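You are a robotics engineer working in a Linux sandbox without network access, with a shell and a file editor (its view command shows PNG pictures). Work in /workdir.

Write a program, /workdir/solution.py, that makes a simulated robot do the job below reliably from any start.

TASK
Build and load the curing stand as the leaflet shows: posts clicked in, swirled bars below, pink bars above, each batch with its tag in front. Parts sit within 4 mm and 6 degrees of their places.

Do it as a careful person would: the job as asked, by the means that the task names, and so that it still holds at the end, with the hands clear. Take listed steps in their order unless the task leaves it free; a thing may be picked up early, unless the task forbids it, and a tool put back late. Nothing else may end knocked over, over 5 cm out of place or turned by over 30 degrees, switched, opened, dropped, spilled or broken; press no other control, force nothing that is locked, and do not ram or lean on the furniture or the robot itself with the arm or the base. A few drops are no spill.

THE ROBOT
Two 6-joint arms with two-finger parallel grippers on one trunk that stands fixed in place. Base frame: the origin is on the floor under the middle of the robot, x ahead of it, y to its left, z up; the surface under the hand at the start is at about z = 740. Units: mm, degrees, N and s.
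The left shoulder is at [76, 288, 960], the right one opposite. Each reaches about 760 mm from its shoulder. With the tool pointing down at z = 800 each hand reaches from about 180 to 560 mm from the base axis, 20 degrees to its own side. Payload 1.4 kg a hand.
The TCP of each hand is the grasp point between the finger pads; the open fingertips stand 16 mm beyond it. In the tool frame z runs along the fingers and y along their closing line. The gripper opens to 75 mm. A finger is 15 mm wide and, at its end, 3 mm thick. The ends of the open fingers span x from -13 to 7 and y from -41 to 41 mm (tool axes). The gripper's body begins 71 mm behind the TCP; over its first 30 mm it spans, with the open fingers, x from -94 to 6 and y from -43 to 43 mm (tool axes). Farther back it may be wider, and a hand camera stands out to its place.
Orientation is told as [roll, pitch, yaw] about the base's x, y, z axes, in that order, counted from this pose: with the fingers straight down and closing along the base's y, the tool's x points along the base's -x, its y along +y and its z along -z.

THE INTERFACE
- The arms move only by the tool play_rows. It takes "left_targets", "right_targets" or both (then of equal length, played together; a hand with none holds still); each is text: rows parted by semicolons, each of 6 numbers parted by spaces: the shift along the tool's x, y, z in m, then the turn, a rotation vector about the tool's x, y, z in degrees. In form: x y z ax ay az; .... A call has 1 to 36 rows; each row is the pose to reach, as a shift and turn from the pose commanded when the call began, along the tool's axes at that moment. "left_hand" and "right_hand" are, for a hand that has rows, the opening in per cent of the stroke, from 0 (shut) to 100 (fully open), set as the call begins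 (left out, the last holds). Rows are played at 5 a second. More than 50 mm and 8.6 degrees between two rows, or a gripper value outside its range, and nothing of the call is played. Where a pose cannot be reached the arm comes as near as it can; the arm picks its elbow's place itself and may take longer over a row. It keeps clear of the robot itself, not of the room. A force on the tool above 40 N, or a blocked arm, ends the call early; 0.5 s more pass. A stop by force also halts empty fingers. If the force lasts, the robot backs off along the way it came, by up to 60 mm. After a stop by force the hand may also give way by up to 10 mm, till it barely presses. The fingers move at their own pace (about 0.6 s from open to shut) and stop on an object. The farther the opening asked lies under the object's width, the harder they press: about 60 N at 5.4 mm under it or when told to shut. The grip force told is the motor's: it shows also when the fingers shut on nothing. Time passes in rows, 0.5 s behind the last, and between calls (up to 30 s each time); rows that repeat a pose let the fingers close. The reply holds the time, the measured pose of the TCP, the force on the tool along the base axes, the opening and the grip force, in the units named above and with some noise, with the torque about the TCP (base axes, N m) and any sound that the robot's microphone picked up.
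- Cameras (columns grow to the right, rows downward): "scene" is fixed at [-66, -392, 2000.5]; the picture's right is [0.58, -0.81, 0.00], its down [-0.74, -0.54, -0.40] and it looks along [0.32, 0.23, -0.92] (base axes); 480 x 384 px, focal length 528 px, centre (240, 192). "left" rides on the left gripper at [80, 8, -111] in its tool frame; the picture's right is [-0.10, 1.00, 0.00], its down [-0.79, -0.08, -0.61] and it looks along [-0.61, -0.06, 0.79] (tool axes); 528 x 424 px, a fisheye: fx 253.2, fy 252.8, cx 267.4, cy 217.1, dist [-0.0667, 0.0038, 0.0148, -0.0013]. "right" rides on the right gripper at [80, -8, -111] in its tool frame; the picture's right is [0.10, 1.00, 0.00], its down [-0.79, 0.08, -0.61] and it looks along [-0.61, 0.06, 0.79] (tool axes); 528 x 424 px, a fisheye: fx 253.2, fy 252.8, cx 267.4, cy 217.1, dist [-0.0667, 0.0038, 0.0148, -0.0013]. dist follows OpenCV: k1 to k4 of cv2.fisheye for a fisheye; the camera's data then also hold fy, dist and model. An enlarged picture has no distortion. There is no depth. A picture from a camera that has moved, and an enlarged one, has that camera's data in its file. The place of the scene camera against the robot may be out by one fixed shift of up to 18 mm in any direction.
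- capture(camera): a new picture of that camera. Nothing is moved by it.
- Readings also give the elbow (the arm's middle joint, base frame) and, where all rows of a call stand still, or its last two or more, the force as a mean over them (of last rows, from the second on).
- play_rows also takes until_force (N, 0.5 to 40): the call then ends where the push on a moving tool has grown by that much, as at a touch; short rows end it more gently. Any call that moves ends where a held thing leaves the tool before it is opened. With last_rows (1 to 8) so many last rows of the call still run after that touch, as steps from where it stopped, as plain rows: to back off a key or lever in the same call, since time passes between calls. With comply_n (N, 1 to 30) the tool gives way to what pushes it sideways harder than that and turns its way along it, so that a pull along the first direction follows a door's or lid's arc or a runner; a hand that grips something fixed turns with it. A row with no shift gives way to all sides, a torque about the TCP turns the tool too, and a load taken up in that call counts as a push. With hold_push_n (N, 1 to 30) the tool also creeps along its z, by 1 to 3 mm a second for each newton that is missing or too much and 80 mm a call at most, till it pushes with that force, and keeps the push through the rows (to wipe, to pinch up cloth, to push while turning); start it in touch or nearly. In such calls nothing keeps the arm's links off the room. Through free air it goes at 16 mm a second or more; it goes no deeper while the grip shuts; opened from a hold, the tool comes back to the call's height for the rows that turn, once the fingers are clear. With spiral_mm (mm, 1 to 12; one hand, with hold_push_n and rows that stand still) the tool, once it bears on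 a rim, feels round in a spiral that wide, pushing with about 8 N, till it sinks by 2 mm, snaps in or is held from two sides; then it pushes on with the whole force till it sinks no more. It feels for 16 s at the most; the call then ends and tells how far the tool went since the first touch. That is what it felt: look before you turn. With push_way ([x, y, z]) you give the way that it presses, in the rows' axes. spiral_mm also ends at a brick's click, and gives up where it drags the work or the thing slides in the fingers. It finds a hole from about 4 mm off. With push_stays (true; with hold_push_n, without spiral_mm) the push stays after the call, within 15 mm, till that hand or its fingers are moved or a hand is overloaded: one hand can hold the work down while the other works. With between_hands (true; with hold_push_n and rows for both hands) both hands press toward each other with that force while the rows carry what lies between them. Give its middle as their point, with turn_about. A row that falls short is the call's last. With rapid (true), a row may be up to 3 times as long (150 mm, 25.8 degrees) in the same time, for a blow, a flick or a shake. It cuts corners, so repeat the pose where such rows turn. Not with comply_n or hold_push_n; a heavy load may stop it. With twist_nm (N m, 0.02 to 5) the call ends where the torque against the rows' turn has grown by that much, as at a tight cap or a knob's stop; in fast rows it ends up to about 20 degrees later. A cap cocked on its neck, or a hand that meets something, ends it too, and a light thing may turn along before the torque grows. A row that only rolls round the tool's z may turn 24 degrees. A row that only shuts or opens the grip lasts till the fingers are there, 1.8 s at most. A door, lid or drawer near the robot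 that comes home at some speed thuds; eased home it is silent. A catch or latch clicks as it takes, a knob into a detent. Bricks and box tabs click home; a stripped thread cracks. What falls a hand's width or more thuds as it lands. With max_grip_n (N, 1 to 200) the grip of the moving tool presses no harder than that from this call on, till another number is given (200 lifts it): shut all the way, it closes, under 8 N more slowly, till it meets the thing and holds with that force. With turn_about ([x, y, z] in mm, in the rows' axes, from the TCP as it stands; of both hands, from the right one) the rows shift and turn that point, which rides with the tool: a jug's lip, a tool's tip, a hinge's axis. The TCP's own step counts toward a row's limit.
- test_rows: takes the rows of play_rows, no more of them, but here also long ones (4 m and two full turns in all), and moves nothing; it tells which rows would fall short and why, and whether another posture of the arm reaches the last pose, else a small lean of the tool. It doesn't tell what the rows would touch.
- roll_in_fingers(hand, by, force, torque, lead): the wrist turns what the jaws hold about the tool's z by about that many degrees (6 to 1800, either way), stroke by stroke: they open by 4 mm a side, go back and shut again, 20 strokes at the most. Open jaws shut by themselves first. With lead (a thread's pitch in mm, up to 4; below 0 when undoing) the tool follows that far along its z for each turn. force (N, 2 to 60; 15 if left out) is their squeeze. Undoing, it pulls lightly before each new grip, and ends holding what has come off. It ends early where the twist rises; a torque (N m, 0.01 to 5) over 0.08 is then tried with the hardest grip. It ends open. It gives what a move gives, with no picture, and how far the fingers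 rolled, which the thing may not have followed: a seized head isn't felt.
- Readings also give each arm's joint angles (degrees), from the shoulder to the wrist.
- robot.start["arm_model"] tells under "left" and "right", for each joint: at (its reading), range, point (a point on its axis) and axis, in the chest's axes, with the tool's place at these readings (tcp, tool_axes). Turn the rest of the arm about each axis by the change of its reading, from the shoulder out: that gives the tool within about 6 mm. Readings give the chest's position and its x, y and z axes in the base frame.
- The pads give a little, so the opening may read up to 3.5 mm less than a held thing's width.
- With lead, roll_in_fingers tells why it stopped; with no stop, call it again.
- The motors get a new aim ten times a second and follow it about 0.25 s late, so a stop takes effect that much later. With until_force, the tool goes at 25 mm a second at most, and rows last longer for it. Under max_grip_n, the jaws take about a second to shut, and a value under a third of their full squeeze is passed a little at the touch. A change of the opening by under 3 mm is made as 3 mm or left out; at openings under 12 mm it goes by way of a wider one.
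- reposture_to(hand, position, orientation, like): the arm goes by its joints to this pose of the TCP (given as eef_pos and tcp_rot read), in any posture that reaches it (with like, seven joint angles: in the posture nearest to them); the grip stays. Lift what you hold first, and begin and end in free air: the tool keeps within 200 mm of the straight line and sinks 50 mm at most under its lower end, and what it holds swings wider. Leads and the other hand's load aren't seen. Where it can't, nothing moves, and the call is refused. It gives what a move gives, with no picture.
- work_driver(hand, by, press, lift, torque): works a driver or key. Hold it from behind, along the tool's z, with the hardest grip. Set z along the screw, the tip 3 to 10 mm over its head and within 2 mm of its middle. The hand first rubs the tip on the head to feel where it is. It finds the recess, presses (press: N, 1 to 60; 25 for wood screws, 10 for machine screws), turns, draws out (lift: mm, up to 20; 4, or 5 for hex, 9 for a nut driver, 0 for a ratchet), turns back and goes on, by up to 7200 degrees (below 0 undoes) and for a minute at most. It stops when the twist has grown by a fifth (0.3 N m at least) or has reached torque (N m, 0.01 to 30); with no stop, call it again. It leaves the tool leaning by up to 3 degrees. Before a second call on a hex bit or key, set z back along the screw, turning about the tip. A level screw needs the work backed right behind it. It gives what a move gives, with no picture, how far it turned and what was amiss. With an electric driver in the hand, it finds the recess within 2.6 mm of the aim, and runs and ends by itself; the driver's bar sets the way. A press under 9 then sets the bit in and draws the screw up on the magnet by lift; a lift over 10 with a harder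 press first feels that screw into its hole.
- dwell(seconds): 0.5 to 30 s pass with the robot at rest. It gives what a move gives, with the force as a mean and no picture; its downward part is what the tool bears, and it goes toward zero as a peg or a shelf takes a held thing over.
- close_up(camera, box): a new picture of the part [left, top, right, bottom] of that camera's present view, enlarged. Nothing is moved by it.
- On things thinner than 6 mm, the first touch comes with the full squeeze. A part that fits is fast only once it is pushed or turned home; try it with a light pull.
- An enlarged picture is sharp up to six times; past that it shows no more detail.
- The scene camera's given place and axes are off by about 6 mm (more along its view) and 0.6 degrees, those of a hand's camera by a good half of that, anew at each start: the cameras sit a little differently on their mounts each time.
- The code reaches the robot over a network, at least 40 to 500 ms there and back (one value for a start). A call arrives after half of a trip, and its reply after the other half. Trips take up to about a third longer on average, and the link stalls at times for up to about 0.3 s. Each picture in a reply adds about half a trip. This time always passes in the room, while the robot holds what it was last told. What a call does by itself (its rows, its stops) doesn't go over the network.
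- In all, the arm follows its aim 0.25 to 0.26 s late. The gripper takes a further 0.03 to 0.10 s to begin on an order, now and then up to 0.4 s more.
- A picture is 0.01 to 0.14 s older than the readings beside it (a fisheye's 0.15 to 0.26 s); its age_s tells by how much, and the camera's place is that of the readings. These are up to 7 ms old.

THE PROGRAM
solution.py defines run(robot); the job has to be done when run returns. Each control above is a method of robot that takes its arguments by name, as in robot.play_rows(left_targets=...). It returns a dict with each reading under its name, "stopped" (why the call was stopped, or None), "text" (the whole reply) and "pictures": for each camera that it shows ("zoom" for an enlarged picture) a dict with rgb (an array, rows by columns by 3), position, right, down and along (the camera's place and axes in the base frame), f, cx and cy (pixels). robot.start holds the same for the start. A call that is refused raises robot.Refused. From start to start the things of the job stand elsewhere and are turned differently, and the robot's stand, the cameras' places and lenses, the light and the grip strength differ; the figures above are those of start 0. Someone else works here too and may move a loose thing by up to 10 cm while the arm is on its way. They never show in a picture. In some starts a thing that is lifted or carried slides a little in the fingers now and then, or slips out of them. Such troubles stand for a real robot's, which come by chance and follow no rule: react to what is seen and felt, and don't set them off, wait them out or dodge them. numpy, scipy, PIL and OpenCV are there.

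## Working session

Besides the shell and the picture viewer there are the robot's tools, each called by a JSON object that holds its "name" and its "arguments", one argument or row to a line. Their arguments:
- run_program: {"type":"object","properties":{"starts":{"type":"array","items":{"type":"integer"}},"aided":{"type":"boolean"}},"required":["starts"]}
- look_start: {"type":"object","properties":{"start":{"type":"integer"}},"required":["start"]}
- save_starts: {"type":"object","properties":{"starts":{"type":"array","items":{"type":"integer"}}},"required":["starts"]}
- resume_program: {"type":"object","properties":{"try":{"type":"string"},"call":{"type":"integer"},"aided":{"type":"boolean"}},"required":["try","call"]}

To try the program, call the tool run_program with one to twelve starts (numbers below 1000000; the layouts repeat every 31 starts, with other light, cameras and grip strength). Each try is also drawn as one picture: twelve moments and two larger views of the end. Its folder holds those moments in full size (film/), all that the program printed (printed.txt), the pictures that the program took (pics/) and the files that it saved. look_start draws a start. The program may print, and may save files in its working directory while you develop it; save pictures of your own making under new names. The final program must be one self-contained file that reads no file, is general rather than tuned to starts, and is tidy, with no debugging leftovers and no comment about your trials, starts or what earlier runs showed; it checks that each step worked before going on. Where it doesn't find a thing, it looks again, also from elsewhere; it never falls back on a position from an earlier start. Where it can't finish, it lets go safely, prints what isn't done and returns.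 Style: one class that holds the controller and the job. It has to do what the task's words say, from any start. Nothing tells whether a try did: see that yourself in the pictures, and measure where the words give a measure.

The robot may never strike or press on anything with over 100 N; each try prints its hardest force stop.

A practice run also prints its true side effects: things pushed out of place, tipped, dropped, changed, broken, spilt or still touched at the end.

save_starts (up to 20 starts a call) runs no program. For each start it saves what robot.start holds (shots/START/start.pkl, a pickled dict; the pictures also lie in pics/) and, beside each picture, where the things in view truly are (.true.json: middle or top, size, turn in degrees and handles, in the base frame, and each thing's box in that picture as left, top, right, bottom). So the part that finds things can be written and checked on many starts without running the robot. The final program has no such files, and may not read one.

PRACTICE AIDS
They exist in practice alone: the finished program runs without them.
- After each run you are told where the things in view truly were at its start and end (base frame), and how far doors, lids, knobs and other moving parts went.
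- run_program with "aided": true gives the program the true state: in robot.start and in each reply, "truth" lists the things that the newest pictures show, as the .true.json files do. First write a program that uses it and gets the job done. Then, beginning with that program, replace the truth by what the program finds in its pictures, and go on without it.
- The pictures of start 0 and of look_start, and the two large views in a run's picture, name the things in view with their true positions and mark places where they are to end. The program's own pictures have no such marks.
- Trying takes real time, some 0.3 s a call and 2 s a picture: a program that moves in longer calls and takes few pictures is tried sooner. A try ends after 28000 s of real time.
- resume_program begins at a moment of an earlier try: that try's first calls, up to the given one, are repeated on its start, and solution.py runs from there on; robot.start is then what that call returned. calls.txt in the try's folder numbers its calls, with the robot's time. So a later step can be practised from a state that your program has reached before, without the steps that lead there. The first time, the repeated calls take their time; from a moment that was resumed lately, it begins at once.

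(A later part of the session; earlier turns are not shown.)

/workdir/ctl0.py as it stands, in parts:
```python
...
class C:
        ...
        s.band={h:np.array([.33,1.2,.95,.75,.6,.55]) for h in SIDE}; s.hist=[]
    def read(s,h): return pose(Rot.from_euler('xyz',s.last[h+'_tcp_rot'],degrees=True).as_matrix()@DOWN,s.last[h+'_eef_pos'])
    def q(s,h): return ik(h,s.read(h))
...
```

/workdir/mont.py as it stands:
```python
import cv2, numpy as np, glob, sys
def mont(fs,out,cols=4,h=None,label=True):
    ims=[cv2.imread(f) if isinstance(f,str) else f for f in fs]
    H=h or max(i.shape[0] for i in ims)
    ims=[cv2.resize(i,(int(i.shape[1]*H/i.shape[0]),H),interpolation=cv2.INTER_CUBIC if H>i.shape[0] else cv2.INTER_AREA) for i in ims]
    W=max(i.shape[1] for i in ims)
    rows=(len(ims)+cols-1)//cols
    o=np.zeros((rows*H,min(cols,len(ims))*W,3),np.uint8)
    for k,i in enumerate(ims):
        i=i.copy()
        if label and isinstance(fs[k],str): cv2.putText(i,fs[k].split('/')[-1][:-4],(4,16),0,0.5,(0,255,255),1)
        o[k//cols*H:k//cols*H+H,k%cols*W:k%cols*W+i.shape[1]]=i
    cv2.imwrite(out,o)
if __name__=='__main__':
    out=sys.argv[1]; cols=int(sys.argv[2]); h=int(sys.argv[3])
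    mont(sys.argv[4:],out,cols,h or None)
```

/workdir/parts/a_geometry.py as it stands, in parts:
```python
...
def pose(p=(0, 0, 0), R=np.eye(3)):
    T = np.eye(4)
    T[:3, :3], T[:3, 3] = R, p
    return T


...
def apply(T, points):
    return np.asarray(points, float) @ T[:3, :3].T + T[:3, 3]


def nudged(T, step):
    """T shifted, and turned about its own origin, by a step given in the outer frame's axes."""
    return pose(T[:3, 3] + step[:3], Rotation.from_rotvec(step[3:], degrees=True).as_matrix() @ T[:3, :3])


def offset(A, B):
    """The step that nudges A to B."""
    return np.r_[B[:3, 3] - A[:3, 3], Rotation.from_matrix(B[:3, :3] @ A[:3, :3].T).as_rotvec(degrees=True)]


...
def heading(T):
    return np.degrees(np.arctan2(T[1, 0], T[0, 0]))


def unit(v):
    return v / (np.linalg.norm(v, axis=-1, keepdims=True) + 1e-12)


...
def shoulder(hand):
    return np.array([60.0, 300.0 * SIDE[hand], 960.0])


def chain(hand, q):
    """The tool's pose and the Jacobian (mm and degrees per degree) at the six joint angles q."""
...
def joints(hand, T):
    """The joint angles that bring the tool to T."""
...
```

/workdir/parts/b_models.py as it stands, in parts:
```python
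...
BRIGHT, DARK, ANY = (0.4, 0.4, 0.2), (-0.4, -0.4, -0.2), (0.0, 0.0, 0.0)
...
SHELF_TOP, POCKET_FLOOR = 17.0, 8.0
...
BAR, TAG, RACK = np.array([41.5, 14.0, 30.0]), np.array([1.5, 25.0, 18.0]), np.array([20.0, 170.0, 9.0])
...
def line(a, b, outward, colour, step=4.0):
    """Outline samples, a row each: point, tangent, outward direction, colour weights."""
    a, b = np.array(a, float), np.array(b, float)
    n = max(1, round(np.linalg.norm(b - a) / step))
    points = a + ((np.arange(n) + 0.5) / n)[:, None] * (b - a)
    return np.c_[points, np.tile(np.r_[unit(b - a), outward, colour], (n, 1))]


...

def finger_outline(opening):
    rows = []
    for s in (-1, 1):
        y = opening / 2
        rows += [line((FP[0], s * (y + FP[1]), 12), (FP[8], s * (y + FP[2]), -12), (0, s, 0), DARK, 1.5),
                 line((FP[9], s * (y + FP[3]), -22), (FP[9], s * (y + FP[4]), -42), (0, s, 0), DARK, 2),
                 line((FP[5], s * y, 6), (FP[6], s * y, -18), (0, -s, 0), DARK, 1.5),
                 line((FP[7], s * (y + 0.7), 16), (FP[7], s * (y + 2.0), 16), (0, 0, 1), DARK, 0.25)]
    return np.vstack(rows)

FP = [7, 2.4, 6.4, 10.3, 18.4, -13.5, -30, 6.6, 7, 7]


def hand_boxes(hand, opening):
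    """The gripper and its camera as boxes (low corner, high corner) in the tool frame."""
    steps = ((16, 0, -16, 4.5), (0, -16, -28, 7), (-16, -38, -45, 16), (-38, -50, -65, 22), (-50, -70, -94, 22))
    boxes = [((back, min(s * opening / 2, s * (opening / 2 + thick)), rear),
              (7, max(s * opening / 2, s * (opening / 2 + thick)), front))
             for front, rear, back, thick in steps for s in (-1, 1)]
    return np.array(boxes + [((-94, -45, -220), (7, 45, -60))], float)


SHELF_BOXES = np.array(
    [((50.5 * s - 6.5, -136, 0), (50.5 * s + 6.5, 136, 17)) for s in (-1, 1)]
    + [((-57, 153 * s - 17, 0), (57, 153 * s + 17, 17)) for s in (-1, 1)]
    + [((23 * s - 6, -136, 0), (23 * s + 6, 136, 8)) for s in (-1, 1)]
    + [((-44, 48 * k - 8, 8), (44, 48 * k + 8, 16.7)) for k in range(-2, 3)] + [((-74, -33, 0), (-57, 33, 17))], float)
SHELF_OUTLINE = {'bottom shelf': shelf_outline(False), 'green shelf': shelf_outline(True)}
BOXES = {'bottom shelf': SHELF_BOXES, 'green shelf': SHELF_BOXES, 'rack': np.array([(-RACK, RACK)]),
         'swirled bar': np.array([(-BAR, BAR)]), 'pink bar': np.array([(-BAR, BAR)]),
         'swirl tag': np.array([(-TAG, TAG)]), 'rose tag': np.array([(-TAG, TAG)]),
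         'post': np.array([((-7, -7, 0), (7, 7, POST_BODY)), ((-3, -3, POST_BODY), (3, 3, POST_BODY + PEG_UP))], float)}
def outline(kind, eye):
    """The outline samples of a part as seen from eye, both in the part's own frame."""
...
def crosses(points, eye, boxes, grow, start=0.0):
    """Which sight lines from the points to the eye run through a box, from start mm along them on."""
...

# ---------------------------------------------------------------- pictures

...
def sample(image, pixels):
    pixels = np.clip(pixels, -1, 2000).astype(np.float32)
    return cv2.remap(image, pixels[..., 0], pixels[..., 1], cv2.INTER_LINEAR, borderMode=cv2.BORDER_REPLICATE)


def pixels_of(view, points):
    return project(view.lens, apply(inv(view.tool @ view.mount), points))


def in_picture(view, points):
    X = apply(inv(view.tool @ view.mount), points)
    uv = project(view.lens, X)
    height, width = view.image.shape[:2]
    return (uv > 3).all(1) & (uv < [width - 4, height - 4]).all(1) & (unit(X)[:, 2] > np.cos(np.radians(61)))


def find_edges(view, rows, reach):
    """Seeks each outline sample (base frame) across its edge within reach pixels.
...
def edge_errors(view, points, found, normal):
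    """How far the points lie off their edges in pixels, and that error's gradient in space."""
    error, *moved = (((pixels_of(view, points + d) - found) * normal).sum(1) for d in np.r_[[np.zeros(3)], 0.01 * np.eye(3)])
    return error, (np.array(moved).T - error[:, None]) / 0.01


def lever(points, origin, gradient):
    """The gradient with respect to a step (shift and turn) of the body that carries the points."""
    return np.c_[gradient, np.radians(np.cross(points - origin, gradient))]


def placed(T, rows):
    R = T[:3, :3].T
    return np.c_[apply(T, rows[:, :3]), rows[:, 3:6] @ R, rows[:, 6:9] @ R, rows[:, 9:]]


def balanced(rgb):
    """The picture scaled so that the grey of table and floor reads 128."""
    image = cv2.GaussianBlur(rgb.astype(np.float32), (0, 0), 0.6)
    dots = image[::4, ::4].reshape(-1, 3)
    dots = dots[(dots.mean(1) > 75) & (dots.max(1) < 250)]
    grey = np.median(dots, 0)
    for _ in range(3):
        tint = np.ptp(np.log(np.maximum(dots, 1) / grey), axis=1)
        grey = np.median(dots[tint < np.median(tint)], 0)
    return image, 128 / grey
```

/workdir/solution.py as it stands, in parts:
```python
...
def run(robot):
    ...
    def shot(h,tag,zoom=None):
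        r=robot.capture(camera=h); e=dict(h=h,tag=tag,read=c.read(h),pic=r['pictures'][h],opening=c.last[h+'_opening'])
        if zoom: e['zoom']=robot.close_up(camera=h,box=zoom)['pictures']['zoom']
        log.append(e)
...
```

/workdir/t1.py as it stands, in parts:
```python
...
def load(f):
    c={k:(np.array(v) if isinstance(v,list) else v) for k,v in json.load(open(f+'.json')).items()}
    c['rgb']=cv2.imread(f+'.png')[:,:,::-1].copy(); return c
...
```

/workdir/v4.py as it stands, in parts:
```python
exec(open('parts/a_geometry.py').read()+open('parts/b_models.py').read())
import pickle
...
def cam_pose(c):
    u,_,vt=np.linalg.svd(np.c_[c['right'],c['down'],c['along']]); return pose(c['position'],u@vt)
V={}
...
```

```bash
cd /workdir && python3 - <<'E'
s=open('parts/b_models.py').read()
a=s.index('def finger_outline'); b=s.index('def hand_boxes')
s=s[:a]+'''def finger_outline(opening):
    rows, y = [], opening / 2
    for s in (-1, 1):
        rows += [line((6.0, s * (y + 2.45), 12), (6.3, s * (y + 6.5), -12), (0, s, 0), DARK, 1.5),
                 line((7.0, s * (y + 9.5), -22), (7.0, s * (y + 17.9), -42), (0, s, 0), DARK, 2),
                 line((-14.6, s * y, 6), (-30.4, s * y, -18), (0, -s, 0), DARK, 1.5),
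                 line((4.4, s * (y + 0.7), 16), (4.4, s * (y + 2.0), 16), (0, 0, 1), DARK, 0.25)]
    return np.vstack(rows)


'''+s[b:]
s=s.replace("    return image, 128 / grey\n","    return image * (128 / grey).astype(np.float32)\n")
s=s.replace("'rack': np.array([(-RACK, RACK)]),","'rack': np.array([(-RACK, RACK)]),")
open('parts/b_models.py','w').write(s)
E
cat > parts/c_seeing.py <<'E'

# ---------------------------------------------------------------- the controller and the job

# What the filter holds for an arm: joint offsets, their change with reach and height, a shift of the
# shoulder, a turn of the tool, and a rest that holds only near the latest picture.
ARM_SPREAD = np.r_[0.7, [2.0] * 5, [0.3] * 6, 2, 2, 3, [0.3] * 3, [1.3] * 3, [0.3] * 3]
ARM_STATES = len(ARM_SPREAD)
LYING = np.array([1, 1, 0.003, 0.001, 0.001, 0.2])      # relative freedom of a thing on a level support
MAP_STEP = 2.0


class Trouble(Exception):
    """A step did not work out."""


class Job:
    def __init__(self, robot):
        self.robot, self.reply = robot, robot.start
        self.aim = {hand: self.reading(hand) for hand in SIDE}
        self.nominal_mount = {hand: inv(self.reading(hand)) @ self.camera_pose(robot.start['pictures'][hand])
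                              for hand in SIDE}
        self.mount = dict(self.nominal_mount)
        self.last_look = dict(self.aim)
        self.parts = []
        self.bottom, self.green, self.rack = self.marks = [
            self.new_part(kind) for kind in ('bottom shelf', 'green shelf', 'rack')]
        self.state = np.zeros(2 * ARM_STATES + 6 * len(self.marks))
        self.cov = np.diag(np.r_[ARM_SPREAD, ARM_SPREAD, np.zeros(6 * len(self.marks))] ** 2)
        self.init_control()

    def new_part(self, kind, T=None):
        """T is the part's pose; while a hand holds it, grip is its pose in that tool's frame."""
        self.parts.append(Bag(kind=kind, T=T, hand=None, grip=None, seat=None, number=len(self.parts)))
        return self.parts[-1]

    # ------------------------------------------------------------ where the hands truly are

    def reading(self, hand):
        turn = Rotation.from_euler('xyz', self.reply[hand + '_tcp_rot'], degrees=True).as_matrix()
        return pose(self.reply[hand + '_eef_pos'], turn @ DOWN)

    def opening(self, hand):
        return self.reply[hand + '_opening']

    @staticmethod
    def camera_pose(picture):
        u, _, vt = np.linalg.svd(np.c_[picture['right'], picture['down'], picture['along']])
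        return pose(picture['position'], u @ vt)

    def arm_states(self, hand):
        return np.arange(ARM_STATES) + ARM_STATES * (hand == 'right')

    def mark_states(self, mark):
        return np.arange(6) + 2 * ARM_STATES + 6 * mark.number

    def error_rows(self, hand, read):
        """The matrix that turns the filter's state into the step from a read pose to the true one."""
        J = chain(hand, joints(hand, read))[1]
        reach = (np.hypot(*(read[:2, 3] - shoulder(hand)[:2])) - 400) / 150
        rows = np.zeros((6, len(self.state)))
        rows[:, self.arm_states(hand)] = np.c_[J, J[:, 1:4] * reach, J[:, 1:4] * (read[2, 3] - 900) / 100,
                                               np.eye(6)[:, :3], np.eye(6)[:, 3:] @ read[:3, :3], np.eye(6)]
        return rows

    def true_pose(self, hand, read=None):
        read = self.reading(hand) if read is None else read
        return nudged(read, self.error_rows(hand, read) @ self.state)

    def read_pose(self, hand, T):
        """What the arm reads when the tool is truly at T."""
        read = T
        for _ in range(3):
            read = nudged(read, offset(self.true_pose(hand, read), T))
        return read

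    def doubt(self, mark, spread, afresh=False):
        """Widens the filter's doubt about a landmark's pose; afresh drops all it knew of it."""
        k = self.mark_states(mark)
        if afresh:
            self.cov[k], self.cov[:, k] = 0, 0
        self.cov[k, k] += np.asarray(spread) ** 2

    # ------------------------------------------------------------ seeing

    def view_from(self, hand, picture):
        read = self.reading(hand)
        return Bag(hand=hand, read=read, tool=self.true_pose(hand), mount=self.mount[hand], opening=self.opening(hand),
                   image=balanced(picture['rgb']), lens={k: v for k, v in picture.items() if k != 'rgb'})

    def capture(self, hand):
        return self.view_from(hand, self.robot.capture(camera=hand)['pictures'][hand])

    def look(self, hand):
        view = self.capture(hand)
        self.register(view)
        return view

    def calibrate(self, views):
        """Finds where a camera sits on its hand from the outline of the fingers."""
        nominal = mount = self.nominal_mount[views[0].hand]
        prior = np.diag(np.array([3, 2, 4, 0.25, 0.25, 0.25]) ** -2.0)
        for reach in (12, 9, 6, 3, 2, 2):
            H, g = prior.copy(), prior @ offset(nominal, mount)
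            for view in views:
                bare, rows = Bag(image=view.image, lens=view.lens, tool=np.eye(4), mount=mount), finger_outline(view.opening)
                found, normal, strength = find_edges(bare, rows, reach)
                error, gradient = edge_errors(bare, rows[:, :3], found, normal)
                J, weight = -lever(rows[:, :3], mount[:3, 3], gradient), (strength > 8) / (1 + (3 * error / reach) ** 2)
                H, g = H + J.T @ (J * weight[:, None]), g + J.T @ (weight * error)
            mount = nudged(mount, -np.linalg.solve(H, g))
        self.mount[views[0].hand] = mount
        for view in views:
            view.mount = mount

    def pose_in(self, view, part):
        if part.hand is None:
            return part.T
        return (view.tool if part.hand == view.hand else self.true_pose(part.hand)) @ part.grip

    def clear_sight(self, view, points, own=None, behind=0.0):
        """Which points show in the view, not hidden by the hand or by a part other than own."""
        eye = (view.tool @ view.mount)[:3, 3]
        clear = in_picture(view, points)
        covers = [(view.tool, hand_boxes(view.opening), 1.5)]
        covers += [(self.pose_in(view, part), BOXES[part.kind], 1.5) for part in self.parts
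                   if part is not own and part.T is not None and own is not False]
        for T, boxes, grow in covers:
            back = inv(T)
            clear[clear] = ~crosses(apply(back, points[clear]), apply(back, eye), boxes, grow, behind)
        return clear

    def showing(self, view, part, T):
        """The samples of a part's outline, in its own frame, that the view shows with the part at T."""
        eye = apply(inv(T), (view.tool @ view.mount)[:3, 3])
        rows = outline(part.kind, eye)
        if part.kind in SHELF_OUTLINE:
            rows = rows[~crosses(rows[:, :3], eye, SHELF_BOXES, -0.4)]
        return rows[self.clear_sight(view, apply(T, rows[:, :3]), part, 3.0)]

    @staticmethod
    def match(view, rows, T, reach):
        """Errors, their gradients for a step of T, and weights, for outline samples placed at T."""
        rows = placed(T, rows)
        found, normal, strength = find_edges(view, rows, reach)
        error, gradient = edge_errors(view, rows[:, :3], found, normal)
        weight = np.clip((strength - 3) / 6, 0, 1) / (1 + (3 * error / reach) ** 2)
        return error, lever(rows[:, :3], T[:3, 3], gradient), weight

    def fit(self, views, part, start, spread, reaches=(6, 4, 3, 2, 2)):
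        """The part's pose by its outline, and the share of that outline which the pictures bear out."""
        T, support, prior = start, 0.0, np.diag(np.asarray(spread, float) ** -2)
        for k, reach in enumerate(reaches):
            if k % 3 == 0:
                shown = [(view, rows) for view in views for rows in [self.showing(view, part, T)] if len(rows)]
            if sum(len(rows) for _, rows in shown) < 12:
                return start, 0.0
            error, J, weight = map(np.concatenate, zip(*(self.match(view, rows, T, reach) for view, rows in shown)))
            T = nudged(T, -np.linalg.solve(prior + J.T @ (J * weight[:, None]),
                                           prior @ offset(start, T) + J.T @ (weight * error)))
            support = weight.mean()
        return T, support

    def search(self, views, kind, start, span, turns, count=1):
        """The likeliest poses of a level part within span (x, y) of start, by the outline of its top."""
        rows = placed(pose(R=start[:3, :3]), outline(kind, start[2, :3] * 1e5 + 1e-3))
        rows = rows[rows[:, 2] > rows[:, 2].max() - 2]
        radius = int(np.linalg.norm(rows[:, :2], axis=1).max() / MAP_STEP) + 2
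        xs, ys = (np.arange(-(n := int(s / MAP_STEP) + radius), n + 1) * MAP_STEP for s in span)
        grid = np.stack(np.meshgrid(xs, ys, [rows[:, 2].mean()], indexing='ij'), -1)[:, :, 0] + start[:3, 3]
        colour = rows[0, 9:] if kind in SHELF_OUTLINE or kind == 'rack' else None
        field, seen = 0, 0
        for view in views:
            top = cv2.GaussianBlur(sample(view.image, pixels_of(view, grid)), (0, 0), 0.8)
            clear = self.clear_sight(view, grid[::2, ::2].reshape(-1, 3), False).reshape(grid[::2, ::2].shape[:2])
            clear = cv2.erode(clear.astype(np.uint8), None).repeat(2, 0).repeat(2, 1)[:len(xs), :len(ys)]
            slope = np.gradient(top, axis=0) + 1j * np.gradient(top, axis=1)
            step = -slope @ colour if colour is not None else (slope ** 2).mean(2) + 1.5 * (slope[..., 0] - slope[..., 2]) ** 2
            field, seen = field + clear * step / (np.abs(step) + (12 if colour is not None else 25)), seen + clear
        field = (field / np.maximum(seen, 1) ** 0.75).astype(np.complex64)
        field = cv2.GaussianBlur(np.dstack([field.real, field.imag]), (0, 0), 0.8)
        scores = []
        for turn in turns:
            turned = placed(pose(R=rz(turn)), rows)
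            out = (lambda n: n[:, 0] + 1j * n[:, 1])(unit(turned[:, 6:8])) ** (1 if colour is not None else 2)
            kernel = np.zeros((2 * radius + 1, 2 * radius + 1, 2), np.float32)
            np.add.at(kernel, tuple(np.round(turned[:, :2].T / MAP_STEP).astype(int) + radius), np.c_[out.real, out.imag])
            scores.append(cv2.matchTemplate(field, kernel / len(rows), cv2.TM_CCORR))
        best, which, poses = np.max(scores, 0), np.argmax(scores, 0), []
        for _ in range(count):
            i, j = np.unravel_index(best.argmax(), best.shape)
            poses.append(nudged(start, np.r_[xs[i + radius], ys[j + radius], 0, 0, 0, turns[which[i, j]]]))
            best[max(i - 4, 0):i + 5, max(j - 4, 0):j + 5] = -1
        return poses

    def register(self, view, guesses=None):
        """Fits the landmarks in a view and updates the filter with them; says which bore the fit out."""
        hand, near = view.hand, self.arm_states(view.hand)[-6:]
        keep = np.exp(-np.linalg.norm(offset(self.last_look[hand], view.read) * [1, 1, 1, 3, 3, 3]) / 120 - 0.03)
        self.last_look[hand] = view.read
        self.state[near] *= keep
        self.cov[near] *= keep
        self.cov[:, near] *= keep
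        self.cov[near, near] += (1 - keep ** 2) * ARM_SPREAD[-6:] ** 2
        marks = [mark for mark in self.marks if mark.T is not None and mark.hand is None]
        for mark in marks:
            self.doubt(mark, 0.15 * LYING)
        while True:
            G = np.vstack([self.error_rows(hand, view.read)] + [np.eye(len(self.state))[self.mark_states(m)] for m in marks])
            before = G @ self.cov @ G.T + np.diag(np.r_[0.15, 0.15, 0.15, 0.06, 0.06, 0.06, [0.05] * 3, [0.02] * 3][
                np.r_[:6, np.tile(np.arange(6, 12), len(marks))]] ** 2)
            step, after, support = self.align(view, marks, guesses or {}, before)
            poor = [mark for mark, share in zip(marks, support) if share < 0.3]
            if not poor:
                break
            marks = [mark for mark in marks if not any(mark is p for p in poor)]
        gain = self.cov @ G.T @ np.linalg.inv(before)
        self.state += gain @ step
        self.cov -= gain @ (before - after) @ gain.T
        for mark in self.marks:
            k = self.mark_states(mark)
            if mark.T is not None:
                mark.T, self.state[k] = nudged(mark.T, self.state[k]), 0
        view.tool = nudged(view.read, G[:6] @ (self.state - gain @ step) + step[:6])
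        view.support = {mark.kind: share for mark, share in zip(marks, support)}

    def align(self, view, marks, guesses, before):
        """The steps of the tool and the landmarks that best explain a view, their covariance and support."""
        expected, prior = self.error_rows(view.hand, view.read) @ self.state, np.linalg.inv(before)
        step = np.concatenate([np.zeros(6)] + [offset(m.T, guesses.get(m.kind, m.T)) for m in marks])
        rough = bool(guesses) or np.sqrt(before.diagonal()[3:6].max()) > 0.7
        H, support = prior, [0.0] * len(marks)
        for k, reach in enumerate((9, 8, 7, 5, 4, 3, 2, 2, 2) if rough else (6, 5, 4, 3, 2, 2)):
            view.tool = nudged(view.read, expected + step[:6])
            poses = [nudged(mark.T, step[6 * i + 6:6 * i + 12]) for i, mark in enumerate(marks)]
            if k % 3 == 0:
                shown = [self.showing(view, mark, T) for mark, T in zip(marks, poses)]
            H, g = prior.copy(), prior @ step
            for i, (rows, T) in enumerate(zip(shown, poses)):
                support[i] = 0.0
                if len(rows) >= 25:
                    error, own, weight = self.match(view, rows, T, reach)
                    J = np.zeros((len(rows), len(step)))
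                    J[:, 6 * i + 6:6 * i + 12] = own
                    J[:, :6] = -own - np.c_[0 * own[:, :3], np.radians(np.cross(T[:3, 3] - view.tool[:3, 3], own[:, :3]))]
                    H, g, support[i] = H + J.T @ (J * weight[:, None]), g + J.T @ (weight * error), weight.mean()
            step = step - np.linalg.solve(H, g)
        return step, np.linalg.inv(H), support

    def colours(self, views, T, points):
        """The colours, from all views that show them, of points given in the frame T."""
        points = apply(T, points)
        return np.concatenate([sample(v.image, pixels_of(v, points)[None])[0][self.clear_sight(v, points, False)]
                               for v in views])

    def find_shelves(self, view):
        """Poses for the shelves that a view shows well, told apart by their end blocks."""
        guesses = {}
        ends = [(x, y, SHELF_TOP) for x in range(-24, 25, 8) for y in (-158, -150, 150, 158)]
        for T in self.search([view], 'green shelf', pose((380, 0, TABLE)), (220, 260), np.arange(-21, 22, 3), 8):
            T, support = self.fit([view], self.green, T, [9, 9, 6, 3, 3, 3], (9, 8, 7, 5, 4, 3, 2, 2))
            dots = self.colours([view], T, ends)
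            if len(dots) >= 7 and support > 0.45:
                kind = 'green shelf' if np.median(dots[:, 1] - dots[:, 0]) > 0 else 'bottom shelf'
                score = support * len(self.showing(view, self.green, T)) ** 0.5
                if score > guesses.get(kind, (0, None))[0]:
                    guesses[kind] = score, T
        return {kind: T for kind, (_, T) in guesses.items()}

    def init_control(self): pass
E
sed -i 's/def hand_boxes(hand, opening)/def hand_boxes(opening)/' parts/b_models.py
cat > off.py <<'E'
import pickle,json,glob,time
import numpy as np
np.set_printoptions(precision=2,suppress=True,linewidth=200)
exec(''.join(open(f).read() for f in sorted(glob.glob('/workdir/parts/*.py'))))
from mont import mont
def truth(s): return json.load(open(f'/workdir/shots/{s}/pics/000_scene.true.json'))['things']
def setread(j,h,T,op=75):
    j.reply=dict(j.reply); j.reply[h+'_eef_pos']=T[:3,3]; j.reply[h+'_tcp_rot']=Rotation.from_matrix(T[:3,:3]@DOWN).as_euler('xyz',degrees=True); j.reply[h+'_opening']=op
def load10(s):
    j=Job(Bag(start=pickle.load(open(f'/workdir/shots/{s}/start.pkl','rb'))))
    log,_=pickle.load(open(f'/workdir/runs/010_start{s}/log.pkl','rb')); V=[]
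    for e in log:
        setread(j,e['h'],e['read']); V.append(j.view_from(e['h'],e['pic']))
    for h in SIDE: j.calibrate([v for v in V if v.hand==h])
    return j,V
def draw(j,v,extra=(),sc=1,parts=None):
    im=np.clip(v.image[:,:,::-1],0,255).astype(np.uint8); im=cv2.resize(im,None,fx=sc,fy=sc,interpolation=cv2.INTER_CUBIC)
    for p,T in [(p,j.pose_in(v,p)) for p in (j.parts if parts is None else parts) if p.T is not None]+list(extra):
        rows=j.showing(v,p,T)
        if not len(rows): continue
        e,_,w=j.match(v,rows,T,2)
        for u,ww in zip(pixels_of(v,apply(T,rows[:,:3])),w):
            x,y=((u+.5)*sc).astype(int); im[y,x]=(255,0,0) if ww>.4 else (0,0,255)
            if sc>1: im[y-1:y+1,x-1:x+1]=im[y,x]
    return im
E
cat > v5.py <<'E'
from off import *
for s in range(10):
    j,V=load10(s); t=truth(s); o=[]
    for v in V:
        t0=time.time(); g=j.find_shelves(v)
        o.append(' '.join(f"{k[0]}{(T[:2,3]-[x for x in t if x['name'][0]==k[0] and 'shelf' in x['name']][0]['centre'][:2]-[8.5,0]).round().astype(int).tolist()}" for k,T in g.items()))
    print(s,' | '.join(o),round(time.time()-t0,1))
E
python3 v5.py
```

```text
0 g[-15, 13] b[-16, 7] | b[-6, -2] g[-5, -8] | b[-13, 11] | g[-12, 13] b[-12, 6] | b[-2, 15] | b[-7, -5] | g[-2, -8] b[-3, 0] | b[2, -1] 0.3
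1 g[19, -9] b[19, -6] | b[20, -6] g[21, 2] | b[18, -4] | g[13, -15] b[13, -12] | b[9, -16] | b[21, -1] | b[14, 5] g[15, 10] | b[14, 13] 0.3
2 b[7, 3] g[8, 3] | g[-4, 4] b[-5, 11] | b[7, 2] | b[4, -4] g[5, -4] | b[7, -8] | b[-6, 1] | g[-6, 2] b[-5, 11] | b[-2, 10] 0.3
3 b[4, 5] g[4, 8] | g[1, 1] b[1, 2] | b[6, 7] | b[5, -3] | b[11, -7] | b[2, 1] | g[-1, 4] b[0, 7] | b[1, 6] 0.3
4 b[14, 4] g[14, -2] | b[-23, -6] g[-23, -14] | b[14, -5] g[188, 34] | b[9, -6] g[9, -11] | b[8, -9] g[182, 31] | b[-20, -12] | g[-19, -16] b[-18, -7] | b[-7, -15] g[166, 24] 0.3
5 b[3, -4] g[2, -7] | b[9, -3] g[9, -2] | b[3, -2] | g[-2, -8] b[-177, 58] | b[-1, -7] g[171, 21] | b[7, 2] | b[5, 5] g[4, 3] | b[6, 10] 0.3
6 g[14, 0] b[-180, -68] | g[21, 9] b[21, 1] | b[12, -2] | g[11, -8] b[10, -4] | b[9, -8] | b[21, 6] | g[13, 18] b[14, 12] | b[11, 20] 0.3
7 b[24, 6] g[26, -11] | b[8, -3] g[9, 2] | b[25, -7] | b[14, -6] g[14, -23] | b[6, -12] | b[8, 4] | g[6, 8] b[5, 5] | b[4, 8] 0.3
8 b[12, 8] g[12, 0] | b[8, -2] g[8, 0] | b[12, -3] | g[7, -9] b[7, -2] | b[8, -7] | b[8, -1] | b[5, 5] g[5, 3] | b[6, 8] 0.3
9 b[-4, -8] g[-4, -3] | b[-9, -3] g[-9, -9] | b[-2, -3] | g[-6, -5] b[-5, -10] | b[-2, -7] | b[-8, -2] | g[-5, -9] b[-6, 0] | b[2, -1] 0.3
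```

```bash
cd /workdir && python3 - <<'E'
s=open('parts/c_seeing.py').read()
s=s.replace("""            if len(dots) >= 7 and support > 0.45:
                kind = 'green shelf' if np.median(dots[:, 1] - dots[:, 0]) > 0 else 'bottom shelf'
""","""            for kind, fits in (('green shelf', dots[:, 1] > dots[:, 0] + 12), ('bottom shelf', dots[:, 0] > dots[:, 2] + 45)):
                if len(dots) < 7 or support < 0.45 or fits.mean() < 0.75:
                    continue
""")
s=s.replace("    def init_control(self): pass\n",'''    def adopt(self, view, guesses):
        """Registers a view from guessed poses; a landmark that is new or far from its place starts afresh."""
        for mark in self.marks:
            if mark.kind in guesses:
                T = guesses[mark.kind]
                allowed = 8 + 4 * np.sqrt((lambda G: (G @ self.cov @ G.T).diagonal())(self.error_rows(view.hand, view.read))[:3].sum())
                if mark.T is None or np.linalg.norm(offset(mark.T, T)[:2]) > allowed:
                    mark.T = pose((*T[:2, 3], TABLE + (RACK[2] if mark is self.rack else 0)), rz(heading(T)))
                    self.doubt(mark, 50 * LYING, afresh=True)
        self.register(view, guesses)

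    def find_rack(self, view):
        start = pose((*apply(self.bottom.T, (120, 0, 0))[:2], TABLE + RACK[2]))
        fits = [self.fit([view], self.rack, T, 9 * LYING) for T in self.search([view], 'rack', start, (70, 120), np.arange(-15, 16, 2), 4)]
        T, support = max(fits, key=lambda fit: fit[1])
        return {'rack': T} if support > 0.5 else {}

    def init_control(self): pass
''')
open('parts/c_seeing.py','w').write(s)
E
cat > v6.py <<'E'
from off import *
def survey(s,verbose=False):
    j,V=load10(s); t=truth(s)
    V=[V[i] for i in (0,4,2,3,1,7,5,6)]
    for i,v in enumerate(V):
        setread(j,v.hand,v.read); v.tool=j.true_pose(v.hand); t0=time.time(); pre=v.tool
        j.adopt(v,j.find_shelves(v) if i%4==0 else {})
        if i==1: j.adopt(v,j.find_rack(v))
        if verbose: print(s,v.hand,{k[0]:round(x,2) for k,x in v.support.items()},offset(pre,v.tool),round(time.time()-t0,2))
    for v in V:
        setread(j,v.hand,v.read); j.register(v)
    return j,V,t
if __name__=='__main__':
    ims=[]
    for s in range(10):
        j,V,t=survey(s,s<2)
        tb=t[0]; print(s,j.bottom.T[:3,3]-tb['centre']-[8.5,0,-8],round(heading(j.bottom.T)-tb['yaw']-90,2),offset(j.bottom.T,j.rack.T) if j.rack.T is not None else None,[round(v.support.get('rack',0),2) for v in V],j.state[:6],j.state[24:30])
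        ims.append(draw(j,V[1 if s%2 else 5]))
    mont(ims[:8],'v/a.png',4)
E
python3 v6.py
```

```text
0 left {'b': np.float64(0.88), 'g': np.float64(0.9)} [ 9.24 -4.98  1.27 -1.38 -2.45 -0.27] 0.38
0 left {'b': np.float64(0.91)} [ 1.47 -3.4  -3.44 -1.04  0.11  1.82] 0.22
0 left {'b': np.float64(0.92)} [-3.32 -0.35  1.47  0.09  0.09  0.36] 0.05
0 left {'b': np.float64(0.88), 'g': np.float64(0.83)} [ 2.09  3.31 -0.29  0.67 -0.07  0.44] 0.04
0 right {'b': np.float64(0.94), 'g': np.float64(0.95)} [ 1.75 -0.38  2.33  0.27  1.46 -3.17] 0.37
0 right {'b': np.float64(0.58)} [-1.85 -4.43 -1.91 -0.72  0.39 -0.49] 0.03
0 right {'b': np.float64(0.97)} [ 0.15 -2.48  2.77  0.28 -0.42 -0.13] 0.03
0 right {'b': np.float64(0.91), 'g': np.float64(0.87)} [-1.07 -1.46 -1.78 -0.06  0.48 -0.1 ] 0.02
0 [ 0.11 -7.5   0.  ] -1.15 None [0, 0, 0, 0, 0, 0, 0, 0] [-1.12 -0.87  0.42 -2.22  0.05  2.32] [-1.33  0.3  -0.08  1.59 -0.1  -2.52]
1 left {'b': np.float64(0.91), 'g': np.float64(0.92)} [-14.82   6.38   2.82   2.38   3.46   0.37] 0.37
1 left {'b': np.float64(0.94)} [-3.43  2.54 -3.84  0.65  0.37 -0.99] 0.23
1 left {'b': np.float64(0.93)} [-1.57 -1.51  1.17 -0.14  0.06  0.04] 0.05
1 left {'b': np.float64(0.88), 'g': np.float64(0.84)} [ 2.07  3.14 -1.17  0.7  -0.2   0.16] 0.04
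1 right {'b': np.float64(0.9), 'g': np.float64(0.92)} [-13.61   3.9    2.65   0.68   2.46   2.58] 0.37
1 right {'b': np.float64(0.94)} [-0.16 -4.65 -3.37 -0.43  0.44  0.1 ] 0.04
1 right {'b': np.float64(0.93), 'g': np.float64(0.92)} [-1.14  1.76  0.44  0.26 -0.07 -0.01] 0.02
1 right {'b': np.float64(0.88), 'g': np.float64(0.83)} [ 2.42 -3.09 -2.22 -0.35 -0.21 -0.25] 0.02
1 [-13.81   4.98   0.01] 0.84 None [0, 0, 0, 0, 0, 0, 0, 0] [-0.19 -0.86  1.61  2.79  2.38 -0.44] [ 0.18 -0.78  1.38  1.78  1.4   2.29]
2 [-14.96  -5.49  -0.03] -0.46 [108.12 -16.22   9.08   0.01   0.02   2.49] [np.float64(0.79), np.float64(0.74), np.float64(0.68), np.float64(0.8), np.float64(0.74), np.float64(0.69), np.float64(0.67), np.float64(0.68)] [-0.19 -1.11  1.78  1.22 -1.21 -0.06] [-0.13 -0.96  1.97  2.4  -2.3  -3.45]
3 [-7.78 -0.77  0.  ] 0.4 None [0, 0, 0, 0, 0, 0, 0, 0] [ 1.14 -0.66  1.02  2.16 -2.51  0.87] [ 0.14 -1.49  2.1  -0.29 -0.91 -0.04]
4 [ 1.19  5.4  -0.01] 0.92 None [0, 0, 0, 0, 0, 0, 0, 0] [ 1.01 -0.33  0.58  0.88  0.26 -1.81] [ 0.62 -1.35  1.28 -2.93  0.17 -2.82]
5 [-9.16 -0.96 -0.02] 0.33 None [0, 0, 0, 0, 0, 0, 0, 0] [-0.58 -1.36  1.88  0.13  1.2   0.17] [-0.45 -0.36  0.89  1.92 -0.33  0.07]
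6 [-10.46  -0.57  -0.01] -0.31 None [0, 0, 0, 0, 0, 0, 0, 0] [ 0.04 -0.46  1.01  1.64  0.19 -1.13] [-0.4  -0.48  1.01  2.24  0.48  2.54]
7 [-2.92 -0.33  0.01] 0.38 None [0, 0, 0, 0, 0, 0, 0, 0] [-0.79 -0.98  1.02 -0.49  1.3  -4.76] [-0.16 -0.27  0.4   0.8  -0.55  0.97]
8 [ 4.52 -9.22 -0.01] -1.28 None [0, 0, 0, 0, 0, 0, 0, 0] [-1.4   2.81 -4.41  1.61 -1.02 -1.97] [-1.81 -0.24  0.54  1.42  1.18  0.48]
9 [-5.66  2.23 -0.05] 0.56 [114.45  19.19   9.13  -0.02   0.02  -7.61] [np.float64(0.78), np.float64(0.71), np.float64(0.76), np.float64(0.91), np.float64(0.76), np.float64(0.75), np.float64(0.72), np.float64(0.88)] [-0.01 -0.35  0.41  1.47  1.33  1.64] [-0.42 -0.89  1.43  0.14  0.69 -1.83]
```

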